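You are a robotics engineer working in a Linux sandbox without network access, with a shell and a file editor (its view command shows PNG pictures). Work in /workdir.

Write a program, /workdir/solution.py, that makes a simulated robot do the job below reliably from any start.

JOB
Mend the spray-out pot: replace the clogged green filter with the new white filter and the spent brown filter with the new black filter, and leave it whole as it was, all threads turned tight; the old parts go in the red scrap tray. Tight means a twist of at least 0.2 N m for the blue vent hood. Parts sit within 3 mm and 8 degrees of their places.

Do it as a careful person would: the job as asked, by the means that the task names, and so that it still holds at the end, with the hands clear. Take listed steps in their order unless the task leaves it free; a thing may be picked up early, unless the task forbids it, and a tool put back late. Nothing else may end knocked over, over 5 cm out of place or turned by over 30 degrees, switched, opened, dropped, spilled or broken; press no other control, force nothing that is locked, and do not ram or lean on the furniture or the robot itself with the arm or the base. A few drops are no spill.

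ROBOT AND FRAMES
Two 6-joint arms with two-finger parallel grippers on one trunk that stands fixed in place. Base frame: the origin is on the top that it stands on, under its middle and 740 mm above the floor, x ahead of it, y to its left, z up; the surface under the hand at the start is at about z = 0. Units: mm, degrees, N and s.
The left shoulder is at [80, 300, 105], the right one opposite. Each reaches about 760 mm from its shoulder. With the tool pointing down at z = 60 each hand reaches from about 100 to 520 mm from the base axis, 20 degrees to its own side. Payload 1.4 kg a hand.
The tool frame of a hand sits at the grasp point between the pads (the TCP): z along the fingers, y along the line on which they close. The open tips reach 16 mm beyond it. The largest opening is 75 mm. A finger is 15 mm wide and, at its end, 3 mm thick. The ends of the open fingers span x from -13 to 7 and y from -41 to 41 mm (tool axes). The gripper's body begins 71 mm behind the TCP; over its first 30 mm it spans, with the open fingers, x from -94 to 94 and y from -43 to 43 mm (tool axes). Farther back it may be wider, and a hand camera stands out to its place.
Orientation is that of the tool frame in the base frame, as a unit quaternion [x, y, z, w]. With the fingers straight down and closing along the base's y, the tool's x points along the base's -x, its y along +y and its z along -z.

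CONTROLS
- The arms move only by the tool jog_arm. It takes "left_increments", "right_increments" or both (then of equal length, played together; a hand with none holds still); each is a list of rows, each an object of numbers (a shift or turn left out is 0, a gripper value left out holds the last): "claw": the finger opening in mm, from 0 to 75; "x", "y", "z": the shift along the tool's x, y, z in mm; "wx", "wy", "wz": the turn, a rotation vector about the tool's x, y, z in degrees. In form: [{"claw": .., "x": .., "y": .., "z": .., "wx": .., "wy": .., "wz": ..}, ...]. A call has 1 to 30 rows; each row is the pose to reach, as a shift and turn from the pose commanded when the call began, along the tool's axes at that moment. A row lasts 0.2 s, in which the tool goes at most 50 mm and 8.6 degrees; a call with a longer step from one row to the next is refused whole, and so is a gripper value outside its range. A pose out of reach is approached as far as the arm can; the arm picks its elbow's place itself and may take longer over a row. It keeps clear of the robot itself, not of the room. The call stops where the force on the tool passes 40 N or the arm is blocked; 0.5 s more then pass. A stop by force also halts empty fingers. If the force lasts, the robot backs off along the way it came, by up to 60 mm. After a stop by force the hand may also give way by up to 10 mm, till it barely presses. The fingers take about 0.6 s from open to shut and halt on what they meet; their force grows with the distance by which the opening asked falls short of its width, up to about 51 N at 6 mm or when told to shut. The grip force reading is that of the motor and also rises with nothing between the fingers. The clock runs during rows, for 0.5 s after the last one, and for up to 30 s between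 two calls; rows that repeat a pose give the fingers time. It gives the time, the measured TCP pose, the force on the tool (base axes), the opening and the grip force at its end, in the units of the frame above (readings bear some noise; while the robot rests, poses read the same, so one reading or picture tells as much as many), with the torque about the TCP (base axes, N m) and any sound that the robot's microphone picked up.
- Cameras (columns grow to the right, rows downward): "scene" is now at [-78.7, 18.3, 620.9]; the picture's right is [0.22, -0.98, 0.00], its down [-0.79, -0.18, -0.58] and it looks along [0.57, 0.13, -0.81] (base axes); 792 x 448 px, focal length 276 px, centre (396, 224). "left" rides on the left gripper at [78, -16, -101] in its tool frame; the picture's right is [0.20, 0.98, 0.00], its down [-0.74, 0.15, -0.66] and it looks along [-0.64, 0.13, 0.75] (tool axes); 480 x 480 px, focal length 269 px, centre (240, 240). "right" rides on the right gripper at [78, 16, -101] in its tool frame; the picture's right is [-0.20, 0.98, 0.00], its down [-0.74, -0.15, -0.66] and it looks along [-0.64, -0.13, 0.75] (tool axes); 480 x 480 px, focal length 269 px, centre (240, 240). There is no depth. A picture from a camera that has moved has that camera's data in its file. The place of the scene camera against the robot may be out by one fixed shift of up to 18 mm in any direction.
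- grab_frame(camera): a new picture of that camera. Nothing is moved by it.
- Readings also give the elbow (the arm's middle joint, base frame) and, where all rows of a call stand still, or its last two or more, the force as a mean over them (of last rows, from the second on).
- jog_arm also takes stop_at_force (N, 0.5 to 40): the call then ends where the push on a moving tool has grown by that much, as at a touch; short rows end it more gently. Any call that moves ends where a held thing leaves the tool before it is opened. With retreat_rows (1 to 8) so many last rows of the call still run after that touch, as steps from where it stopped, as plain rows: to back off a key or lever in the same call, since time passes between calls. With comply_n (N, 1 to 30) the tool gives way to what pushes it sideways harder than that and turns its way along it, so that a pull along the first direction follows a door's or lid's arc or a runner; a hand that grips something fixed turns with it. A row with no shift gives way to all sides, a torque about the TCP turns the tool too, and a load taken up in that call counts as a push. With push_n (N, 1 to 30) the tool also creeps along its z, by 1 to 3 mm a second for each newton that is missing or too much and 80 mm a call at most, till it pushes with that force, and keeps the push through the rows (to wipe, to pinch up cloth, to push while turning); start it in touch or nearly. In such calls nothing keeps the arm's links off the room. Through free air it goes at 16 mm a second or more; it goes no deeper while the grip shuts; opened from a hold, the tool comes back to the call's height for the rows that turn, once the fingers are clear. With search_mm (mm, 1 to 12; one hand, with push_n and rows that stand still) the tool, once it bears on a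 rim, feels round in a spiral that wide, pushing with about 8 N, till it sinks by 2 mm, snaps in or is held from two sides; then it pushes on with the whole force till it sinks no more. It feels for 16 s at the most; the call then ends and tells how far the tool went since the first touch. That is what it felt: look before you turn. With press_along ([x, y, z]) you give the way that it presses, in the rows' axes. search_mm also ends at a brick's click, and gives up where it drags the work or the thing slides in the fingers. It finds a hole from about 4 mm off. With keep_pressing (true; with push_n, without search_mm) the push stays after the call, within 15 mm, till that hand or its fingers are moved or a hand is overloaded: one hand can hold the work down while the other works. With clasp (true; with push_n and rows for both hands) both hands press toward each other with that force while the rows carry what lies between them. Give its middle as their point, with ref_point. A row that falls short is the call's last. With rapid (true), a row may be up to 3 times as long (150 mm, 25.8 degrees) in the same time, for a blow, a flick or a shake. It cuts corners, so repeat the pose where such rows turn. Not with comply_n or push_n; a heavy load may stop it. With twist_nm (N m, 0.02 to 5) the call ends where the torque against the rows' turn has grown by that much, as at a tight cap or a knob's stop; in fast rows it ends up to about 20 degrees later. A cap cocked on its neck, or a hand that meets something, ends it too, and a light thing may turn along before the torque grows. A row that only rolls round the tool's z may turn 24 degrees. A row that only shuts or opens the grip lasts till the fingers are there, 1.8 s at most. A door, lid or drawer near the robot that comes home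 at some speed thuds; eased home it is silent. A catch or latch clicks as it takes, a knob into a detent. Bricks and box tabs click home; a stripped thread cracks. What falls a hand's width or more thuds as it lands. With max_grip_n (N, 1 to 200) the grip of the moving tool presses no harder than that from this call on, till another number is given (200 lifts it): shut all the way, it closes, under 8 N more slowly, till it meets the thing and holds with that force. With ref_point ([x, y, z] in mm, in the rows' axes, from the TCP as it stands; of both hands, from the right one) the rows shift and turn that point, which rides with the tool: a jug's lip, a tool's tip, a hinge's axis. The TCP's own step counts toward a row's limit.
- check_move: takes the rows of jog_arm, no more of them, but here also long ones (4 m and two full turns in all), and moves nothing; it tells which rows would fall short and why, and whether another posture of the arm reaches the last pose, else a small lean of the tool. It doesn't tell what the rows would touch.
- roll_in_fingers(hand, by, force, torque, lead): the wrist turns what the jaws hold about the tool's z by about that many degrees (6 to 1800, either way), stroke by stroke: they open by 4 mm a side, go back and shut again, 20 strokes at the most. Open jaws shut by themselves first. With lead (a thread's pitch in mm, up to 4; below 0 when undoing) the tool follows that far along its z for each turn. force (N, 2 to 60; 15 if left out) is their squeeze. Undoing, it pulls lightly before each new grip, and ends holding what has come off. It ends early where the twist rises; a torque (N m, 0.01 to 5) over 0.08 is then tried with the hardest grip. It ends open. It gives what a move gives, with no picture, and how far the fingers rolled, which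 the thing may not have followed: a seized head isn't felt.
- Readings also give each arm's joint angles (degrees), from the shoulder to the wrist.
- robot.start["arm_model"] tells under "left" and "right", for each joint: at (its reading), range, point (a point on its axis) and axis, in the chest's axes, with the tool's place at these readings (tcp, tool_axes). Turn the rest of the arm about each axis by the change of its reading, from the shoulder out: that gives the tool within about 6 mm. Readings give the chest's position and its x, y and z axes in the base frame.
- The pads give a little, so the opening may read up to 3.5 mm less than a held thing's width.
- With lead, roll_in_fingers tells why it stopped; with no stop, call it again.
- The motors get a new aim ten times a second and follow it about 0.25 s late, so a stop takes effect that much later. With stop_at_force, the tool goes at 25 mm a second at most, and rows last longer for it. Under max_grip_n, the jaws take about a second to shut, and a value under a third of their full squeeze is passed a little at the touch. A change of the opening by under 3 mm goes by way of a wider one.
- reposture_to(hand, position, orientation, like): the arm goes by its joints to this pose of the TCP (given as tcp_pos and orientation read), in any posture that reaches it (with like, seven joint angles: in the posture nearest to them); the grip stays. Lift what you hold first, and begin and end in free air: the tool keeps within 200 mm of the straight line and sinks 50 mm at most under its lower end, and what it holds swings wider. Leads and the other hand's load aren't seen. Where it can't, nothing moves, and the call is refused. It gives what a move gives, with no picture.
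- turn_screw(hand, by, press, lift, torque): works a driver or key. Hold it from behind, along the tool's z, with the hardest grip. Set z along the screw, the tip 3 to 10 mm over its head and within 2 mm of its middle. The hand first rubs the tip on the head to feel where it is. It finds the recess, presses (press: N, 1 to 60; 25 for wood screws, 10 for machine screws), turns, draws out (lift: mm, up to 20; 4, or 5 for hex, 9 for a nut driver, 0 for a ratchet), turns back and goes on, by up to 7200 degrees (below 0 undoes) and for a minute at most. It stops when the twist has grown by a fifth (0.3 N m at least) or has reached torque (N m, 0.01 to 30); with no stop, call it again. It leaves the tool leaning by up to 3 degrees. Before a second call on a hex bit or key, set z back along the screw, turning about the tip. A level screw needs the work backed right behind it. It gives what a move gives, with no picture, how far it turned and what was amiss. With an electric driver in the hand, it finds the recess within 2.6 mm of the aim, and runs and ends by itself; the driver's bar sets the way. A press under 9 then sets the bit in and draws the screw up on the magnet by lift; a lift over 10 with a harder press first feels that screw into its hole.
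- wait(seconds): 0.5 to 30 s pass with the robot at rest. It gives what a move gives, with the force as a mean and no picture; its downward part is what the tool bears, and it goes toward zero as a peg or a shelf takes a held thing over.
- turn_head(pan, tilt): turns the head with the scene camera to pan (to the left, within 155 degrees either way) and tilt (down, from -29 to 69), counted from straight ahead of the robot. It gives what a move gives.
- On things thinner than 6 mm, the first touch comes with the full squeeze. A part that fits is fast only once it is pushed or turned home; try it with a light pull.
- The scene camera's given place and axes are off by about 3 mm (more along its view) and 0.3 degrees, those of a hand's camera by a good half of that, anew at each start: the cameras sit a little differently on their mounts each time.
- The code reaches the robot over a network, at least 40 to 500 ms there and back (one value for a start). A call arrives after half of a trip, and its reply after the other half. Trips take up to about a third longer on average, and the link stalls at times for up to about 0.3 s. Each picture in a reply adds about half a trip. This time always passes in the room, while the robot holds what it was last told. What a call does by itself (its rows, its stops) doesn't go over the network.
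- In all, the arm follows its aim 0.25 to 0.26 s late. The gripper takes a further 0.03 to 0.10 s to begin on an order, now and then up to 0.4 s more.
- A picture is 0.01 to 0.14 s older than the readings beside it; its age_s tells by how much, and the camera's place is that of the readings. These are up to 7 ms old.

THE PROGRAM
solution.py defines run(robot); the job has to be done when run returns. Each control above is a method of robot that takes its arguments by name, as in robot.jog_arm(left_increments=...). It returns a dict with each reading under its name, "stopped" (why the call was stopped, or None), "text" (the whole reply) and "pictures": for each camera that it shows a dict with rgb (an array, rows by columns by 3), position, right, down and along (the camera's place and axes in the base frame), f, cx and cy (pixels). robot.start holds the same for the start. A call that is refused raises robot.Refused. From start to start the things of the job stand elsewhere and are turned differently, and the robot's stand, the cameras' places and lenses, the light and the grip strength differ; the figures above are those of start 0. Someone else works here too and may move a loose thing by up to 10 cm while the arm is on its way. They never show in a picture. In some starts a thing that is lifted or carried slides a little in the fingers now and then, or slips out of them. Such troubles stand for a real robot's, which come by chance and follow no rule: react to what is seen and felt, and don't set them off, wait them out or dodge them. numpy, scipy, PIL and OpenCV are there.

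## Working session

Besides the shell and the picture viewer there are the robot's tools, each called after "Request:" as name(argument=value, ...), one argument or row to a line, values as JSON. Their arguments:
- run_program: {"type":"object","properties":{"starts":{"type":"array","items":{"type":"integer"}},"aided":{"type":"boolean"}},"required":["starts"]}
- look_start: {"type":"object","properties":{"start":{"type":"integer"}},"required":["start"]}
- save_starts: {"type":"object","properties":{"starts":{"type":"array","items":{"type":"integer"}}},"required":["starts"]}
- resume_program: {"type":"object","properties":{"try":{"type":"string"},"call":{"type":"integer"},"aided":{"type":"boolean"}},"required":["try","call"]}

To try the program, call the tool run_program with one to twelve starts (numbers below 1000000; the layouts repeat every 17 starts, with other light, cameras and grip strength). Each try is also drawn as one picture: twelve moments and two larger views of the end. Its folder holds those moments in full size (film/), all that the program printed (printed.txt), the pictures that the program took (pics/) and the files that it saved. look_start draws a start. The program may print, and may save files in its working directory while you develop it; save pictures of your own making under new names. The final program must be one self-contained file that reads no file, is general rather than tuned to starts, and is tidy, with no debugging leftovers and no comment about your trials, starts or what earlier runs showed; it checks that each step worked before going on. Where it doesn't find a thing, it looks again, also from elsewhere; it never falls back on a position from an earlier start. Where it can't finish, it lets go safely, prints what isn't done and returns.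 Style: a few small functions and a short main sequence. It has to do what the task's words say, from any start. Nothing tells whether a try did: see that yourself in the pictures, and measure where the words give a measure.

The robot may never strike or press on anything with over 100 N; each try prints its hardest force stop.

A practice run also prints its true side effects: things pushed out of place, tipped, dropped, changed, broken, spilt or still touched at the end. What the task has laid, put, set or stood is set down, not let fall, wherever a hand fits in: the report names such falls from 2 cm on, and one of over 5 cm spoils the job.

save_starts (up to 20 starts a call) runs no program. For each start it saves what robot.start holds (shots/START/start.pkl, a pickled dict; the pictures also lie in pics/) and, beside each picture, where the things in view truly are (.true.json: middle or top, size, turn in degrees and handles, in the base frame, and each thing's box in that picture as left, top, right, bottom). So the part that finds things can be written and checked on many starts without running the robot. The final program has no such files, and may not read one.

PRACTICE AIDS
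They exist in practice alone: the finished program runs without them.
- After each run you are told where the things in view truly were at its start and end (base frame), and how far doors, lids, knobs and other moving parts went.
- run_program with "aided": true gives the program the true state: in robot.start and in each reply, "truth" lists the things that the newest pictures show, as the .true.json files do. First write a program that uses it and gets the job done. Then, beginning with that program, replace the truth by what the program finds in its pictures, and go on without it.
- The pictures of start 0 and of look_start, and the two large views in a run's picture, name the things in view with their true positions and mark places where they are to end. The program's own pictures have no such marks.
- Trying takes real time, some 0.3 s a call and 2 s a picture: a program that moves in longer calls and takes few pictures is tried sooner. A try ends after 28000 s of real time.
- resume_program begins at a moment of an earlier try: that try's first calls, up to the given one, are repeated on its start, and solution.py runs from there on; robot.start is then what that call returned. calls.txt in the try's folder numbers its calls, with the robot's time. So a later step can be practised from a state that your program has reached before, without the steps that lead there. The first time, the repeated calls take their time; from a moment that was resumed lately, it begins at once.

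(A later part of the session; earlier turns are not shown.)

```bash
cd /workdir; cat src/c_*.py src/d_*.py
```

```text
# ---------------------------------------------------------------- seeing

CELL = 2.5
CLOSE, WIDE = 7.5, 40  # how far from its last place a thing is sought
PLAN = grid(np.arange(-60, 640, CELL), np.arange(-600, 600, CELL))  # the table from above
WORKSPACE = (PLAN[..., 0] > 20) & (norm(abs(PLAN) - [60, 300, 0], axis=-1) < 540)


class View:
    """A picture with its camera.

    free marks the pixels that the hand leaves clear and region the table to search;
    depths tells how much nearer or farther than expected things may seem.
    """
    region, depths = WORKSPACE, (0,)

    def __init__(self, picture, correction=np.eye(4)):
        axes = Rotation.from_matrix(np.array([picture['right'], picture['down'], picture['along']]).T)
        self.pose = correction @ frame(picture['position'], axes.as_rotvec(degrees=True))
        self.focal, self.centre = picture['f'], np.array([picture['cx'], picture['cy']]) - 0.5
        self.rgb = cv2.GaussianBlur(picture['rgb'].astype(np.float32), (0, 0), 0.6)
        self.grey = self.rgb.mean(axis=2)
        self.free = np.pad(np.ones(np.subtract(self.grey.shape, 6), np.uint8), 3)

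    def project(self, points):
        local = apply(inv(self.pose), points)
        return local[..., :2] / np.maximum(local[..., 2:], 1) * self.focal + self.centre

    def cover(self, points):
        hull = cv2.convexHull(self.project(points).reshape(-1, 2).round().astype(np.int32))
        cv2.fillConvexPoly(self.free, hull, 0)
        cv2.polylines(self.free, [hull], True, 0, 3)

    @staticmethod
    def sample(image, pixels):
        count = pixels.size // 2
        rows = np.resize(pixels.astype(np.float32), (count // 1024 + 1, 1024, 2))
        values = cv2.remap(image, rows, None, cv2.INTER_LINEAR).reshape(-1, *image.shape[2:])
        return values[:count].reshape(pixels.shape[:-1] + image.shape[2:])

    def at(self, image, points):
        return self.sample(image, self.project(points))

    @cached_property
    def tones(self):
        """Lightness, redness and blueness as logarithms, against the table's colour."""
        red, green, blue = np.moveaxis(np.log(self.rgb + 4), -1, 0)
        tones = np.dstack([np.log(self.grey + 4), red - green, blue - green])
        table = self.at(tones, PLAN[WORKSPACE & (self.at(self.free, PLAN) > 0) & (PLAN[..., 0] < 450)])
        greyish = table[(table[:, 1] < 0.45) & (table[:, 0] > 3.7)]
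        return tones - np.median(greyish if len(greyish) else tones.reshape(-1, 3), axis=0)

    def trace(self, shape, pose):
        """The shape's edges: points, their pixels, outward normals in the picture, looks."""
        points, directions, looks = shape.edges(apply(inv(pose), self.pose[:3, 3]))
        pixels = self.project(apply(pose, points))
        along = unit(self.project(apply(pose, points + directions)) - pixels)
        return points, pixels, along[:, ::-1] * [-1, 1], looks

    def contrast(self, pixels, normals, looks, reach):
        """Offsets along the normals, and how well the picture shows each edge at them."""
        offsets = np.arange(-reach - 2, reach + 2.1, 0.5)
        grey = self.sample(self.grey, pixels[..., None, :] + offsets[:, None] * normals[:, None])
        step = grey[..., 6:-2] - grey[..., 2:-6]
        inner, outer = grey[..., 4:-4] - grey[..., :-8], grey[..., 4:-4] - grey[..., 8:]
        found = np.choose(looks[:, None], [abs(step), step, -step, np.minimum(inner, outer),
                                           -np.maximum(inner, outer)])
        return offsets[4:-4], found / (grey.mean(axis=-1, keepdims=True) + 10)

    def nearest_edges(self, pixels, normals, looks, reach):
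        """How far along its normal each edge lies, and a weight for it."""
        offsets, found = self.contrast(pixels, normals, looks, reach + 0.5)
        peaks = np.where(found[:, 1:-1] >= np.maximum(found[:, :-2], found[:, 2:]), found[:, 1:-1], 0).clip(0)
        best = np.argmax(np.sqrt(peaks) * np.exp(-0.5 * (offsets[1:-1] / reach) ** 2), axis=1)
        rows = np.arange(len(best))
        a, b, c = (found[rows, best + k] for k in range(3))
        fraction = np.clip((c - a) / np.maximum(2 * b - a - c, 1e-6), -1, 1)
        return offsets[best + 1] + fraction / 4, np.clip((peaks[rows, best] - 0.03) / 0.15, 0, 1)


def fit(view, shape, start, spread, reaches=(5, 4, 3, 2, 1.5, 1.5)):
    """Draw a pose onto the picture's edges. spread: how far its shift and turn may plausibly be off.

    Returns the share of the outline that matches, and the pose.
    """
    change, stiffness = np.zeros(6), np.array(spread, float) ** -2
    for reach in reaches:
        trials = change + 0.1 * np.eye(7, 6, -1)
        pose, *nearby = start @ frame(trials[:, :3], trials[:, 3:])
        traced = view.trace(shape, pose)
        shown = view.sample(view.free, traced[1]) > 0
        if shown.mean() < 0.15:
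            return 0.0, start
        points, pixels, normals, looks = (column[shown] for column in traced)
        offsets, weights = view.nearest_edges(pixels, normals, looks, reach)
        slopes = 10 * ((view.project([apply(near, points) for near in nearby]) - pixels) * normals).sum(axis=2).T
        step = np.zeros(6)
        for _ in range(4):
            trust = 0.5 * weights / (1 + (4 * (offsets - slopes @ step) / reach) ** 2)
            step = np.linalg.solve(slopes.T @ (trust[:, None] * slopes) + np.diag(stiffness),
                                   slopes.T @ (trust * offsets) - stiffness * change)
        change += step
    match = weights @ np.exp(-((offsets - slopes @ step) / 0.7) ** 2) / max(shown.sum(), 0.3 * len(shown))
    return float(match), start @ frame(change[:3], change[3:])


def best_of(scored):
    return max(scored, key=lambda entry: entry[0], default=(0.0, None))


def search(view, shape, guesses, radius, spread):
    """Slide each guessed pose about within a radius, fit the likeliest, return the best match and pose."""
    steps = CELL * np.arange(-(radius // CELL), radius // CELL + 1)
    shifts = grid(steps, steps).reshape(-1, 3)
    starts = []
    for guess, depth in product(guesses, view.depths if radius > CLOSE else (0,)):
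        guess = frame(depth * unit(guess[:3, 3] - view.pose[:3, 3])) @ guess
        points, _, normals, looks = (column[::2] for column in view.trace(shape, guess))
        pixels = view.project(apply(guess, points) + shifts[:, None])
        shown = view.sample(view.free, pixels) > 0
        strength = np.clip(view.contrast(pixels, normals, looks, 1.5)[1].max(axis=-1) / 0.3, 0, 1)
        scores = (strength * shown).sum(axis=1) / np.maximum(shown.sum(axis=1), 0.5 * len(points))
        for _ in range(2):
            best = scores.argmax()
            starts.append((scores[best], frame(shifts[best]) @ guess))
            scores[norm(shifts - shifts[best], axis=1) < 6] = 0
    starts.sort(key=lambda entry: -entry[0])
    match, pose = best_of(fit(view, shape, pose, spread) for _, pose in starts[:6])
    return best_of([(match, pose), fit(view, shape, pose, spread, (12, 9, 6, 4, 3, 2, 1.5, 1.5))])


def patches(view, image, z, inside, outside, least, count, headings=(0,), size=40, region=None):
    """Poses at height z where the image is higher inside than outside (tests on x and y), best first."""
    shown = view.at(view.free, PLAN + z * UP).astype(np.float32)
    plan = view.at(image.astype(np.float32), PLAN + z * UP) * shown
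    steps = np.arange(-size, size + 1, CELL)

    def mean_over(test, heading):
        kernel = test(*apply(spin(-heading), grid(steps, steps)).T[:2]).T.astype(np.float32)
        return cv2.filter2D(plan, -1, kernel) / np.maximum(cv2.filter2D(shown, -1, kernel), kernel.sum() / 2)

    scores = np.array([mean_over(inside, heading) - mean_over(outside, heading) for heading in headings])
    steep = unit(view.pose[:3, 3] - PLAN - z * UP)[..., 2] > 0.5
    best = scores.max(axis=0) * steep * (region or view.region)
    peaks = np.argwhere((best == ndimage.maximum_filter(best, 13)) & (best > least))
    return [frame(PLAN[i, j] + z * UP, headings[scores[:, i, j].argmax()] * UP)
            for i, j in sorted(peaks, key=lambda cell: -best[tuple(cell)])[:count]]


def band(inner, outer):
    return lambda x, y: (np.hypot(x, y) >= inner) & (np.hypot(x, y) <= outer)


# ---------------------------------------------------------------- things

def balls(centres, radius):
    """Rows of x, y, z and radius: the room that something takes up."""
    centres = np.reshape(centres, (-1, 3))
    return np.c_[centres, np.broadcast_to(radius, len(centres))]


class Thing:
    """Something on the table; pose is where it was last seen."""
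    pose = None

    def room(self, pose):
        return balls(apply(pose, self.bulk[:, :3]), self.bulk[:, 3])

    def has_colour(self, view, pose):
        return True

    def surest(self, view, matches):
        return best_of((match, pose) for match, pose in matches if match >= self.sure and self.has_colour(view, pose))

    def see(self, view, radius):
        """Look for it within a radius of its last place; unless that is a close one, then anywhere in the view."""
        match, pose = (0, None) if self.pose is None else self.near(view, self.pose, radius)
        if radius > CLOSE and not self.surest(view, [(match, pose)])[0]:
            match, pose = self.surest(view, self.anywhere(view))
        if match >= self.likely:
            self.pose = pose
        return match >= self.likely


class Leaflet(Thing):
    name, likely, sure = 'leaflet', 0.5, 0.6
    bulk = np.r_[balls(grid(np.linspace(0, 1, 11), np.linspace(-1, 1, 15)) @ [LEAFLET_TOP, LEAFLET_SIDE, UP], 22),
                 balls((10270, 0, 0), 10000)]  # and the wall behind it

    def near(self, view, pose, radius):
        return fit(view, LEAFLET, pose, (10, radius, 8, 0.3, 0.5, 3), (12, 8, 6, 4, 3, 2))

    def anywhere(self, view):
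        feet = patches(view, view.tones[..., 0].clip(-0.2, 0.5), 0, lambda x, y: (abs(x - 7) < 6) & (abs(y) < 213),
                       lambda x, y: (abs(x + 7) < 6) & (abs(y) < 213), 0.05, 5, range(-66, 67, 3), 220, True)
        return [self.near(view, foot @ frame(slide * LEFT), 30) for foot in feet for slide in (-50, -25, 0, 25, 50)]

    def table_in_front(self):
        x, y, _ = np.moveaxis(apply(inv(self.pose), PLAN), -1, 0)
        return WORKSPACE & ((x < -15) | (abs(y) > 230 + x))


class Filter(Thing):
    radius, height, grip_height, squeeze, opening = 22.5, 16, 7, 15, 64
    likely, sure, spread = 0.3, 0.43, (5, 5, 5, 8, 8, 1)
    variants = np.r_[[np.eye(4)], rise(8) @ frame(turn=18 * circle(6)) @ rise(-8)]
    bulk = balls(15 * circle(8) + 8 * UP, 9)

    def __init__(self, colour):
        self.colour, self.name = colour, colour + ' filter'
        self.shape = WHITE_FILTER if colour == 'white' else DARK_FILTER

    def tones_at(self, view, pose, radius=15.5):
        return np.median(view.at(view.tones, apply(pose, radius * circle(24) + 15.5 * UP)), axis=0)

    def has_colour(self, view, pose):
        """All filters have the same light rim, which tells black from white in shadow."""
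        light, red, blue = self.tones_at(view, pose)
        dark = light < self.tones_at(view, pose, 22)[0] - 0.2
        plain, stained = max(abs(red), abs(blue)) < 0.25, blue < -0.25 and dark
        from_above = angle_between(view.pose[:3, 3] - apply(pose, 16 * UP), pose[:3, 2]) < 70
        return from_above and {'white': plain and not dark and light > -1, 'black': plain and dark and light < -0.4,
                               'green': stained and red <= 0.2, 'brown': stained and red > 0.2}[self.colour]

    def near(self, view, pose, radius):
        return search(view, self.shape, pose @ self.variants, radius, self.spread)

    def anywhere(self, view):
        light, _, blue = np.moveaxis(view.tones, -1, 0)
        if self.colour == 'white':
            tops = patches(view, light, 19, band(11, 19), lambda x, y: band(0, 7)(x, y) | band(26, 28)(x, y), 0.1, 10)
        else:
            lack = light if self.colour == 'black' else blue
            tops = patches(view, -lack.clip(-1.2, 0), 19, band(11, 19), band(27, 36), 0.1, 20)
        return [self.near(view, top @ rise(-self.height), 8) for top in tops]


class Hood(Thing):
    name, shape = 'hood', HOOD
    radius, height, grip_height, squeeze, opening = 29, 46, 28, 45, 75
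    likely, sure, spread = 0.4, 0.46, (5, 5, 5, 4, 4, 10)
    variants = spin(np.arange(-18, 19, 9))
    bulk = balls([17 * circle(8) + z * UP for z in (12, 34)], 13)
    flip = rise(height) @ spin(180, LEFT)
    fallen = frame(turn=np.r_[70 * circle(18), 90 * circle(18), 110 * circle(18), [180 * LEFT]]) @ rise(-height / 2)

    def near(self, view, pose, radius):
        """Lying on its side, it looks much the same either way round."""
        match, found = search(view, HOOD, pose @ self.variants, radius, self.spread)
        if radius > CLOSE and abs(found[2, 2]) < 0.7:
            flipped = search(view, HOOD, found @ self.flip @ self.variants, CLOSE, self.spread)
            return flipped if flipped[0] > match + 0.03 else (match, found)
        return match, found

    def anywhere(self, view):
        blue = (view.tones[..., 2] - view.tones[..., 1]).clip(0, 1)

        def blobs(z):
            return patches(view, blue, z, band(0, 28), band(33, 40), 0.15, 3)

        guesses = [top @ rise(-self.height) for z in (0, POST_FOOT + HOOD_SEAT) for top in blobs(z + self.height)]
        guesses += [search(view, HOOD, middle @ self.fallen, 12, self.spread)[1] for middle in blobs(self.radius)]
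        return [self.near(view, guess, 12) for guess in guesses]


class Pot(Thing):
    """parts lists what sits on it, from the bottom up."""
    name, likely, sure, spread = 'pot', 0.3, 0.38, (6, 6, 6, 3, 3, 10)
    bulk = np.r_[balls(36 * circle(12) + [-17, 0, -21], 13), balls(56 * circle(12) + [-17, 0, -100], 11),
                 balls([(-17, 0, -55)], 48), balls([(0, 0, 8), (0, 0, 24), (-44, 0, -3), (-50, 0, 1)], 9),
                 balls(np.linspace((-60, 0, 5), (-105, 0, 12), 6), 11), balls([(-112, 0, 24), (-120, 0, 32)], 20)]

    def __init__(self, filters, hood):
        self.parts, self.hood = [*filters, hood], hood

    @property
    def shape(self):
        shape = OPEN_POT if self.parts else BARE_POT
        for level, part in enumerate(self.parts):
            shape = shape.topped(part.shape, level * part.height)
        return shape

    def seat(self, part):
        """Where a part comes to lie when it is put on."""
        below = self.parts.index(part) if part in self.parts else len(self.parts)
        return self.pose @ rise(HOOD_SEAT + THREAD_LENGTH if part is self.hood else part.height * below)

    def holds(self, part):
        return part in self.parts

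    def see(self, view, radius):
        found = self.see_by_hood(view, radius) if self.holds(self.hood) else super().see(view, radius)
        for part in self.parts:
            if found and part is not self.hood:
                part.pose = self.seat(part)
        return found

    def see_by_hood(self, view, radius):
        """The hood tells the pot's place and the body its heading, which is kept if the body is out of sight."""
        if not self.hood.see(view, radius):
            return False
        centred = unspun(self.hood.pose) @ rise(-HOOD_SEAT - THREAD_LENGTH / 2)
        match, pose = best_of(fit(view, HOODED_POT, start, (0.3, 0.3, 3, 1, 1, 10))
                              for start in centred @ spin(np.arange(0, 360, 20)))
        if match >= self.sure:
            self.pose = pose
        elif self.pose is not None:
            self.pose = centred @ spin(heading_of(self.pose[:, 0]))
        return self.pose is not None

    def has_caught(self, part, view):
        """Whether a close view shows that a filter has fallen onto the post."""
        level = part.height * len(self.parts)
        match, pose = search(view, self.shape.topped(part.shape, level), [self.pose], WIDE, self.spread)
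        own_match, own_pose = fit(view, part.shape, pose @ rise(level), (1, 1, 1, 2, 2, 1))
        return match >= self.sure and own_match >= part.likely and part.has_colour(view, own_pose)

    def near(self, view, pose, radius):
        return search(view, self.shape, pose @ spin((-15, 0, 15) if radius > CLOSE else (0,)), radius, self.spread)

    def anywhere(self, view):
        lids = patches(view, -view.tones[..., 0].clip(-0.8, 0), 80, band(0, 45), band(70, 80), 0.3, 4, size=80)
        rough = [search(view, self.shape, lid @ spin(turn + np.array([-20, 0, 20])) @ frame((17, 0, 26)), 25, self.spread)
                 for lid in lids for turn in range(0, 360, 60)]
        return [self.near(view, pose, 15) for _, pose in sorted(rough, key=lambda entry: -entry[0])[:2] if pose is not None]


class Board(Thing):
    """The new filters come on it. Its edge is in the way of a finger."""
    name, bulk = 'board', balls(rectangle(78, 58, -7), 8)

    def see(self, view, radius):
        def within(margin):
            return lambda x, y: (abs(x) < 85 + margin) & (abs(y) < 65 + margin)

        found = patches(view, -view.tones[..., 2].clip(-0.3, 0), 9, within(0),
                        lambda x, y: within(15)(x, y) & ~within(0)(x, y), 0.14, 1, range(0, 180, 4), 130)
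        self.pose = found[0] if found else self.pose
        return bool(found)


class Tray(Thing):
    name, half = 'scrap tray', frame((36, 0, 4))  # the half that is filled next
    bulk = balls(rectangle(82, 67, 14), 8)

    def seat(self, part):
        return self.pose @ self.half

    def holds(self, part):
        return (abs(apply(inv(self.pose), part.pose[:3, 3])) < [70, 55, 25]).all()

    def keep_clear_of(self, part):
        self.half = frame((-np.copysign(36, (inv(self.pose) @ part.pose)[0, 3]), 0, 4))

    def see(self, view, radius):
        """Lay its outline over the red in the picture."""
        red = (view.tones[..., 1] > 0.45) * (view.free > 0) * np.float32(1)
        votes, steps = view.at(2 * red - view.free, PLAN + 18 * UP), np.arange(-110, 111, CELL)
        turns, scores = np.arange(-88, 89, 4), []
        before = frame() if self.pose is None else self.pose
        for turn in turns:
            outline = (abs(apply(spin(-turn - heading_of(before[:, 0])), grid(steps, steps))) < [84, 69, 1]).all(axis=-1)
            scores.append(cv2.filter2D(votes, -1, np.float32(outline / outline.sum())) * WORKSPACE)
            if self.pose is not None:
                scores[-1] += 0.08 * np.cos(np.radians(turn)) ** 2 - norm(PLAN - before[:3, 3], axis=-1).clip(0, 100) / 2000
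        best, i, j = np.unravel_index(np.argmax(scores), np.shape(scores))
        if scores[best][i, j] >= 0.35:
            self.pose = frame(PLAN[i, j], (turns[best] + heading_of(before[:, 0])) * UP)
        return scores[best][i, j] >= 0.35


class Spot(Thing):
    """A bare patch of table."""
    name = 'free spot'

    def __init__(self, pose):
        self.pose = pose

    def seat(self, part):
        return self.pose

    def holds(self, part):
        return part.pose[2, 3] < 30

    def see(self, view, radius):
        return True


def bare_patches(view):
    """Points between the arms where a view shows bare table or board, each with the bare radius round it."""
    light, red, blue = np.moveaxis(view.tones, -1, 0)
    even = np.maximum(*(ndimage.gaussian_gradient_magnitude(tone, 1) for tone in (light, blue))) < 0.04
    bare = even & (light > -0.8) & (np.hypot(red, blue) < 0.45)
    clear = CELL * ndimage.distance_transform_edt(view.at(bare * view.free, PLAN) * view.region * (abs(PLAN[..., 1]) < 340))
    return [(point, radius) for point, radius in zip(PLAN[::8, ::8].reshape(-1, 3), clear[::8, ::8].flat) if radius > 25]
```

```bash
cd /workdir; cat src/e_*.py src/f_*.py src/g_*.py
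```

```text
# ---------------------------------------------------------------- arms

# For each joint: the step from the joint before it, its axis, and the range that is used.
JOINTS = [((0, 0, 0), UP, -140, 140), ((20, 0, 0), LEFT, -50, 118), ((0, 0, 264.1), LEFT, 30, 175),
          ((-59.9, 0, 245), LEFT, -88, 88), ((0, 0, 73.7), AHEAD, -88, 88), ((0, 0, 0), UP, -118, 118)]
WRIST_TO_TOOL = np.array([44, 0, 166.6])
GRIP_POINT = np.array([1.5, 0, 13])  # between the very tips, as the filters are flat
CAMERA = np.array([78, 16, -98])


class Linkage:
    """The geometry of one arm."""

    def __init__(self, side):
        self.side, self.sign = side, 1 if side == 'right' else -1
        self.base, self.outward = np.array([60, -300 * self.sign, 105]), -self.sign * LEFT

    def joints(self, tools):
        """The joint angles for an array of tool poses."""
        wrist = tools[:, :3, 3] - tools[:, :3, :3] @ WRIST_TO_TOOL - self.base
        swing = heading_of(wrist)
        pitch, yaw, roll = Rotation.from_matrix((spin(-swing) @ tools)[:, :3, :3]).as_euler('YXZ').T
        out, up = norm(wrist[:, :2], axis=1) - 20 - 73.7 * np.sin(pitch), wrist[:, 2] - 73.7 * np.cos(pitch)
        bend = np.arccos(np.clip((out ** 2 + up ** 2 - 264.1 ** 2 - 252.2 ** 2) / (2 * 264.1 * 252.2), -1, 1))
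        shoulder = np.arctan2(out, up) - np.arctan2(252.2 * np.sin(bend), 264.1 + 252.2 * np.cos(bend))
        elbow = bend + np.arctan2(59.9, 245)
        return np.c_[swing, np.degrees([shoulder, elbow, pitch % (2 * np.pi) - shoulder - elbow, yaw, roll]).T]

    def links(self, joints):
        """The poses of the links, and last of the tool, for an array of joint angles."""
        poses = [frame(self.base)]
        for (step, axis, _, _), angles in zip(JOINTS, joints.T):
            poses.append(poses[-1] @ frame(step, np.outer(angles, axis)))
        return poses[1:] + [poses[-1] @ frame(WRIST_TO_TOOL)]

    def bent(self, tools, angles):
        """An array of tool poses after each joint has turned by an angle."""
        return self.links(self.joints(tools) + angles)[-1]

    def room(self, joints, gap=75, extra=np.empty((0, 4))):
        """Balls round the arm, for an array of joint angles; extra ones may be given in the tool frame."""
        _, upper, fore, wrist, _, _, tool = self.links(joints)
        finger = np.array([(4, 2, 12, 3), (-4, 2, 12, 3), (-4, 5, -8, 10), (-20, 12, -42, 22)]) + [0, gap / 2, 0, 0]
        body = np.array([(35, 0, -100, 28), (-43, 0, -100, 52), (-44, 0, -165, 42), (-76, 25, -89, 30), (-76, -25, -89, 30)])
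        line_of_sight = balls(np.outer([0.4, 0.6, 1.07], CAMERA * [1, self.sign, 1]), [10, 10, 30])
        pieces = [(upper, balls(np.linspace(0, 264, 6)[:, None] * UP, 42)),
                  (fore, balls(np.linspace((-60, 0, 60), (-60, 0, 245), 4), 38)), (wrist, balls((-66, 0, 74), 45)),
                  (tool, np.r_[body, line_of_sight, finger, finger * [1, -1, 1, 1], extra])]
        return np.hstack([np.dstack([local[:, :3] @ link[:, :3, :3].swapaxes(1, 2) + link[:, None, :3, 3],
                                     np.tile(local[:, 3], (len(joints), 1))]) for link, local in pieces])

    def bulk(self, tool, margin):
        return self.room(self.joints(tool[None]))[0] + [0, 0, 0, margin]

    def raised(self, swing=0, reach=210, height=210, lean=25):
        """A tool pose high over the table; the default is the arm's rest."""
        return frame(self.base * [1, 1, 0]) @ spin(swing) @ frame((reach, 0, height), (180 - lean) * LEFT)


class Arm(Linkage):
    """told is the tool's pose as read, pose the same corrected by slack, the error of each joint's reading."""

    def __init__(self, robot, side):
        super().__init__(side)
        self.robot, self.slack, self.sightings = robot, np.zeros(6), []
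        self.part, self.held = None, None  # what it holds, and the pose of that in the tool frame
        self.parked, self.bearing, self.ceiling = False, False, 0
        self.read(robot.start)
        fingers = Shape(lines=[line for contour in finger_contours(self.gap) for line in chain(contour, DARK)])
        _, seen = fit(View(robot.start['pictures'][side]), fingers, self.pose, (2, 2, 2, 0.01, 0.01, 0.01),
                      (8, 6, 4, 3, 2, 1.5))
        self.camera_shift = inv(seen) @ self.pose

    def read(self, reply):
        turn = Rotation.from_quat(reply[self.side + '_orientation']).as_rotvec(degrees=True)
        self.told, self.gap = frame(reply[self.side + '_tcp_pos'], turn), reply[self.side + '_finger_gap']
        self.pose, self.reply = self.bent(self.told[None], self.slack)[0], reply

    def calibrate(self, pot):
        """Learn the slack from a look at the pot, which truly stands upright on the table."""
        self.sightings.append((self.told, inv(self.pose) @ pot.pose))
        tools, seen = map(np.array, zip(*self.sightings))

        def errors(slack):
            poses = self.bent(tools, slack) @ seen
            return np.r_[40 * poses[:, :2, 2].ravel(), (poses[:, 2, 3] - POST_FOOT) / 4, slack / 3]

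        self.slack, before = least_squares(errors, self.slack).x, self.pose
        self.read(self.reply)
        for thing in (pot, *pot.parts):
            thing.pose = self.pose @ inv(before) @ thing.pose

    def take(self, part, pose):
        """Note that a part is in the fingers, and where."""
        held = inv(self.pose) @ pose
        self.part, self.held = part, held @ spin(heading_of(-held[0]))

    def view(self):
        """A picture from the hand. It also tells how a held part now sits in the fingers."""
        picture = self.robot.grab_frame(camera=self.side)['pictures'][self.side]
        view, part = View(picture, self.pose @ self.camera_shift @ inv(self.told)), self.part
        view.depths = (-20, 0, 20)
        if part:
            match, pose = part.near(view, self.pose @ self.held, CLOSE)
            if match >= part.likely:
                self.take(part, pose)
            view.cover(apply(self.pose @ self.held, [(part.radius + 1) * circle(24) + z * UP for z in (0, part.height)]))
        for contour in finger_contours(self.gap):
            view.cover(apply(self.pose, contour))
        view.cover(apply(self.pose, grid([-60, 20], [-70, 70]) - 55 * UP))
        return view

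    def steps_to(self, poses):
        """Steps are taken from the measured pose, which cancels the arm's sag."""
        return inv(self.told) @ self.bent(poses, -self.slack)

    def rows(self, steps, claw=None):
        fingers = {} if claw is None else {'claw': claw}
        return {self.side + '_increments': [dict(zip(('x', 'y', 'z', 'wx', 'wy', 'wz'), row), **fingers)
                                            for row in np.c_[steps[:, :3, 3], turn_of(steps)].tolist()]}

    def can_follow(self, poses):
        return 'every row is in reach' in self.robot.check_move(**self.rows(self.steps_to(poses)))['text']

    def send(self, poses, claw=None, **options):
        """One row for each pose. Returns why they stopped, if so."""
        steps, relaxing = self.steps_to(poses), self.bearing and 'push_n' not in options
        goal = self.told @ steps[-1]
        self.read(self.robot.jog_arm(**self.rows(steps, claw), **options))
        stopped = self.reply['stopped']
        self.parked, self.bearing = False, 'push_n' in options and not stopped
        if not (stopped or relaxing):
            stopped = self.give_in(goal)
        if self.part and self.gap < 2 * self.part.radius - 8:
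            part, self.part = self.part, None
            part.pose = None
            raise Trouble(f'the {part.name} slipped out of the fingers')
        return stopped

    def give_in(self, goal):
        """If the hand has met something short of its goal, take the aim back, or the arm would keep straining."""
        if self.bearing:
            goal[2, 3] = self.told[2, 3]
        resting = self.told[2, 3] > goal[2, 3] + 3 and self.reply[self.side + '_wrist_force'][2] > 9
        if resting or apart(goal, self.told) > 15:
            self.read(self.robot.jog_arm(**self.rows(between(frame(), inv(goal) @ self.told, 12))))
            return 'fell short'

    def follow(self, path, pace=30, turn_pace=6, **options):
        """Go along a dense path of poses, so many mm and degrees a row. Returns why it stopped, if so."""
        moves = inv(path[:-1]) @ path[1:]
        effort = np.cumsum(np.maximum(norm(moves[:, :3, 3], axis=1) / pace, norm(turn_of(moves), axis=1) / turn_pace))
        marks = np.linspace(0, effort[-1], int(effort[-1]) + 2)[1:]
        rows = path[1:][np.searchsorted(effort, marks)]
        for batch in np.array_split(rows, len(rows) // 30 + 1):
            stopped = self.send(batch, **options)
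            if stopped:
                return stopped

    def move(self, goal, pace=12):
        return self.follow(between(self.pose, goal), pace)

    def set_fingers(self, gap, **options):
        """Open or shut them. A push is taken back meanwhile, or the soft arm would drop."""
        self.send(np.array([rise(4 * self.bearing) @ self.pose] * 2), gap, **options)

    def pressing(self, force):
        return {'push_n': force, 'press_along': (-self.told[2, :3]).tolist()}

    def press(self, force, depth=0):
        """Sink softly, through about so much free air, till the hand bears down with a force."""
        for _ in range(4):
            height = self.pose[2, 3]
            self.send(np.array([self.pose] * min(int(depth / 2.2) + 5, 30)), **self.pressing(force))
            sunk = height - self.pose[2, 3]
            depth -= sunk
            if min(sunk, depth) < 2.5:
                return

    def back_off(self):
        """Rise to the height from which the hand came down."""
        if self.pose[2, 3] < self.ceiling - 5:
            self.move(rise(self.ceiling - self.pose[2, 3]) @ self.pose, 8)


# ---------------------------------------------------------------- planning

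TRUNK = np.r_[balls(np.linspace((-20, 0, 0), (-60, 0, 500), 12), 60),
              balls([(60, y, z) for y in (-300, 300) for z in (20, 55, 90)], 62),
              balls([(60, y, 10) for y in (-365, -235, 235, 365)], 50)]  # the post, the arms' bases and their plates
LEANS, HEADINGS, STROKE = (-24, -16, -8, 0, 6, 12, 16, 20, 24, 28, 32, 36), np.arange(-105, 106, 15), 90
BEST_LEAN, HOVER = 20, 62
TOO_TIGHT, OVERLAP = 6, 6  # OVERLAP: by how much the balls round things are too large
ELBOW_ROOM = {'left': 92, 'right': 62}  # past the arm's base, toward the shelf and the wall at the table's ends


class Hold(NamedTuple):
    """A way to hold a part: held is its pose in the tool frame, gap the opening that the fingers need."""
    arm: Arm
    held: np.ndarray
    gap: float
    cost: float = 0


def in_hand(height, lean, sideways=0):
    """The pose of a part in the frame of a leaning tool, whose tips are so high on the part's axis."""
    return frame(GRIP_POINT) @ inv(rise(height) @ spin(sideways, AHEAD) @ spin(180 - lean, LEFT))


def tool_for(place, heading, held):
    """The tool pose, facing a heading, that goes with a held part being at a place."""
    return unspun(place) @ spin(heading) @ inv(held)


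def way_down(place, heading, held, turning):
    """Tool poses from above a place down to it, and if turning, on through a stroke."""
    turns = STROKE * np.array([0, 0.25, 0.5, 0, -0.25, -0.5]) if turning else np.zeros(1)
    return np.r_[rise([HOVER, 25]) @ tool_for(place, heading, held), tool_for(place, heading + turns, held)]


def tightness(arm, joints, gap, obstacles, load=np.empty((0, 4))):
    """For each set of joint angles, how near the arm comes to things and to its limits: 0 is roomy."""
    room = arm.room(joints, gap, load)
    upper_arm, others = room[:, :6], room[:, 6:]
    centres, radii = others[..., :3], others[0, :, 3]
    clear = (cdist(centres.reshape(-1, 3), obstacles[:, :3]) - obstacles[:, 3]).min(axis=1).reshape(len(joints), -1)
    own = norm(centres[:, 4:, None] - upper_arm[:, None, :, :3], axis=-1).min(axis=2) - upper_arm[0, 0, 3]
    clear[:, 4:] = np.minimum(clear[:, 4:], own)
    clear = np.minimum(clear, centres[..., 2] + np.where(radii < 20, 20, -12))
    low, high = np.array([joint[2:] for joint in JOINTS]).T + arm.slack
    margins = np.c_[(clear - radii) / np.clip(radii, 6, 22), (joints - low - 2) / 6, (high - 2 - joints) / 6]
    barred = ((clear - radii).min(axis=1) < -OVERLAP) | (margins[:, -12:].min(axis=1) < 0)
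    out = (room[..., :3] - arm.base) @ arm.outward
    elbow = (out[:, 5] - out[:, 10:].max(axis=1).clip(ELBOW_ROOM[arm.side])) / 4
    return ((1 - margins).clip(0) ** 2).sum(axis=1) + TOO_TIGHT * barred + elbow.clip(0, 4)


def rate_headings(hold, place, obstacles, turning=False):
    """Each heading that leaves room for the way down to a place, with its cost before it."""
    arm = hold.arm
    headings = heading_of(place[:3, 3] - arm.base) + HEADINGS
    tools = rise([0, 25, HOVER])[:, None] @ tool_for(place, headings, hold.held)
    costs = tightness(arm, arm.joints(tools.reshape(-1, 4, 4)), hold.gap, obstacles).reshape(3, -1)
    strokes = ndimage.maximum_filter1d(costs[0], STROKE // 15 + 1, mode='constant', cval=np.inf) if turning else 0
    costs = costs.max(axis=0) + strokes + (HEADINGS / 120) ** 2 + (norm((place[:3, 3] - arm.base)[:2]) / 500) ** 4
    return [(cost, heading) for cost, heading in zip(costs, headings) if cost < TOO_TIGHT]


def least_cost(hold, place, obstacles):
    return min(rate_headings(hold, place, obstacles), default=[2 * TOO_TIGHT])[0]


def route(arm, goal, obstacles):
    """A dense path of tool poses to a goal: straight in the joints, or by way of high postures."""
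    start, end = arm.joints(np.array([arm.pose, goal]))
    postures = product((start[0], end[0]), (170, 230, 300, 370), (190, 240, 290), (25, 42))
    high = arm.joints(np.array([arm.raised(*posture) for posture in postures])).reshape(2, -1, 6)
    plans = [[start, end]] + [[start, *way, end] for a, b in zip(*high) for way in ([a], [b], [a, b])]
    load = arm.part.room(arm.held) if arm.part else np.empty((0, 4))

    def lengths(plan):
        return np.cumsum([0, *norm(np.diff(plan, axis=0) * [1, 1, 1, 0.5, 0.5, 0.3], axis=1)])

    def sampled(plan, count):
        marks = lengths(plan)
        return np.array([np.interp(np.linspace(0, marks[-1], count), marks, angles) for angles in zip(*plan)]).T

    def cost(plan):
        costs = tightness(arm, sampled(plan, 40), arm.gap, obstacles, load)
        return lengths(plan)[-1] * (0.1 + costs.mean()) + 30 * costs.max()

    return arm.links(sampled(min(plans, key=cost), 400))[-1]


# ---------------------------------------------------------------- the bench

class Bench:
    """The robot and what it knows of the things before it."""

    def __init__(self, robot):
        self.robot, self.arms = robot, [Arm(robot, side) for side in ('left', 'right')]
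        self.green, self.brown, self.white, self.black = map(Filter, ('green', 'brown', 'white', 'black'))
        self.hood, self.tray, self.board, self.leaflet = Hood(), Tray(), Board(), Leaflet()
        self.pot = Pot([self.green, self.brown], self.hood)
        self.things = [self.leaflet, self.pot, self.tray, self.board, self.white, self.black,
                       self.hood, self.green, self.brown]
        self.spots, self.failures = [], []  # the free spots used so far, and the tool poses at each trouble

    def other(self, arm):
        return self.arms[arm is self.arms[0]]

    def obstacles(self, arm, ignored=None):
        """Balls round all that an arm could hit. The other arm counts as being at its rest."""
        other = self.other(arm)
        rooms = [thing.room(thing.pose) for thing in self.things
                 if thing.pose is not None and thing not in (ignored, arm.part)]
        return np.vstack([TRUNK, other.bulk(other.raised(), 30), *rooms])

    def travel(self, arm, path):
        arm.ceiling = 0
        if arm.follow(path):
            raise Trouble(f'the {arm.side} hand was held up on its way')
        arm.ceiling = path[-1, 2, 3]

    def withdraw(self, arm, inward=0):
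        arm.back_off()
        self.travel(arm, route(arm, arm.raised(arm.sign * inward), self.obstacles(arm)))
        arm.parked = inward == 0

    def park(self, *arms):
        for arm in arms:
            if not arm.parked:
                self.withdraw(arm)

    def holds(self, part, onward=None):
        """The ways to grip a part. Those cost less that also serve an onward place."""
        for arm, lean in product(self.arms, LEANS):
            hold = Hold(arm, in_hand(part.grip_height, lean), part.opening)
            later = 0 if onward is None else min(least_cost(hold, onward, self.obstacles(arm, part)), 3)
            yield hold._replace(cost=min(((lean - BEST_LEAN) / 20) ** 2, 1.5) + later)

    def misgivings(self, tool):
        """A cost for each time that a hand has failed in about this pose."""
        return 2 * sum(apart(tool, pose) < 80 and norm(turn_of(inv(pose) @ tool)) < 35 for pose in self.failures)

    def approach(self, part, place, holds, turning=False, rough=False):
        """Take a hand to above a place, in the roomiest way that the robot allows. Returns arm and heading.

        To a rough place it also goes without a way down, as a closer look may tell of more room.
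        """
        choices = [(hold.cost + cost + self.misgivings(tool_for(place, heading, hold.held)), hold, heading)
                   for hold in holds
                   for cost, heading in rate_headings(hold, place, self.obstacles(hold.arm, part), turning)]
        choices.sort(key=lambda choice: choice[0])
        for checked, (_, (arm, held, gap, _), heading) in product((None, 1)[:1 + rough], choices[:60]):
            self.park(self.other(arm))
            if not arm.part and abs(arm.gap - gap) > 3:
                arm.set_fingers(gap)
            down = way_down(place, heading, held, turning)
            path = route(arm, down[0], self.obstacles(arm))
            if arm.can_follow(np.r_[path[20::20], down[:checked]]):
                self.travel(arm, path)
                arm.held = held
                return arm, heading
        raise Cramped(f'there is no room for a hand with the {part.name}')

    def head_view(self):
        return View(self.robot.grab_frame(camera='scene')['pictures']['scene'])

    def views(self):
        """Ever more thorough looks over the table."""
        yield from (arm.view() for arm in self.arms if not arm.parked)
        yield self.head_view()
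        self.park(*self.arms)
        for arm in self.arms:
            for inward in (30, 65, 0):
                yield self.head_view()
                yield arm.view()
                self.withdraw(arm, inward)

    def cropped(self, view):
        """Keep searches off the leaflet, whose pictures show the same things."""
        if self.leaflet.pose is not None:
            view.region = self.leaflet.table_in_front()
        return view

    def sees(self, thing, view):
        return thing.see(self.cropped(view), WIDE)

    def find(self, thing):
        if not any(self.sees(thing, view) for view in self.views()):
            thing.pose = None
            raise Trouble(f'the {thing.name} is nowhere to be seen')

    def find_fallen(self, part):
        """Look for a part that has got away. A filter may have slid down the post or be stuck on its top."""
        pot = self.pot
        if part is not self.hood and not pot.holds(self.hood):
            view = self.approach(part, pot.seat(part), self.holds(part))[0].view()
            if pot.has_caught(part, view):
                part.pose = pot.seat(part)
                return pot.parts.append(part)
            _, part.pose = part.surest(view, [part.near(view, pot.pose @ rise(POST_HEIGHT - 8), WIDE)])
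        if part.pose is None:
            self.find(part)
        if part is self.hood and apart(part.pose, pot.seat(part)) < 40:
            pot.parts.append(part)

    def locate(self, *things):
        for thing in (self.pot, *things):
            if thing.pose is None:
                (self.find_fallen if isinstance(thing, (Filter, Hood)) else self.find)(thing)

    def lose(self, part):
        part.pose = None
        if self.pot.holds(part):
            self.pot.parts.remove(part)

    def grip_cost(self, part, place):
        """How hard it would be to pick a part up from a place."""
        return min(least_cost(Hold(arm, in_hand(part.grip_height, lean), part.opening), place, self.obstacles(arm, part))
                   for arm in self.arms for lean in (20, 32))

    def spots_for(self, arm):
        """Bare spots for what a hand holds, with their merit: wide, out of the way and easy to get at."""
        view, part, obstacles = self.cropped(self.head_view()), arm.part, self.obstacles(arm) + [0, 0, 0, 15]
        for ball in np.vstack([each.bulk(each.pose, 10) for each in self.arms]):
            view.cover(ball[:3] + ball[3] * circle(12))
        shunned = [thing.pose[:2, 3] for thing in (self.pot, self.hood, self.white, self.black, *self.spots)
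                   if thing.pose is not None and thing is not part]
        for point, radius in bare_patches(view):
            cost = least_cost(Hold(arm, arm.held, part.opening), frame(point), obstacles)
            if cost < TOO_TIGHT:
                cost += self.grip_cost(part, frame(point))
                yield 4 * min(radius, 60) + norm(point[:2] - shunned, axis=1).clip(0, 150).sum() - 100 * cost, cost, point

    def free_spot(self, arm):
        """A new spot for what a hand holds. If no easy one is in sight, the arms get out of the way."""
        for limit in (2, 2 * TOO_TIGHT):
            _, point = best_of((merit, point) for merit, cost, point in self.spots_for(arm) if cost < limit)
            if point is not None:
                self.spots.append(Spot(frame(point)))
                return self.spots[-1]
            self.park(*self.arms)
        raise Trouble('no bare patch of table is in reach')
```

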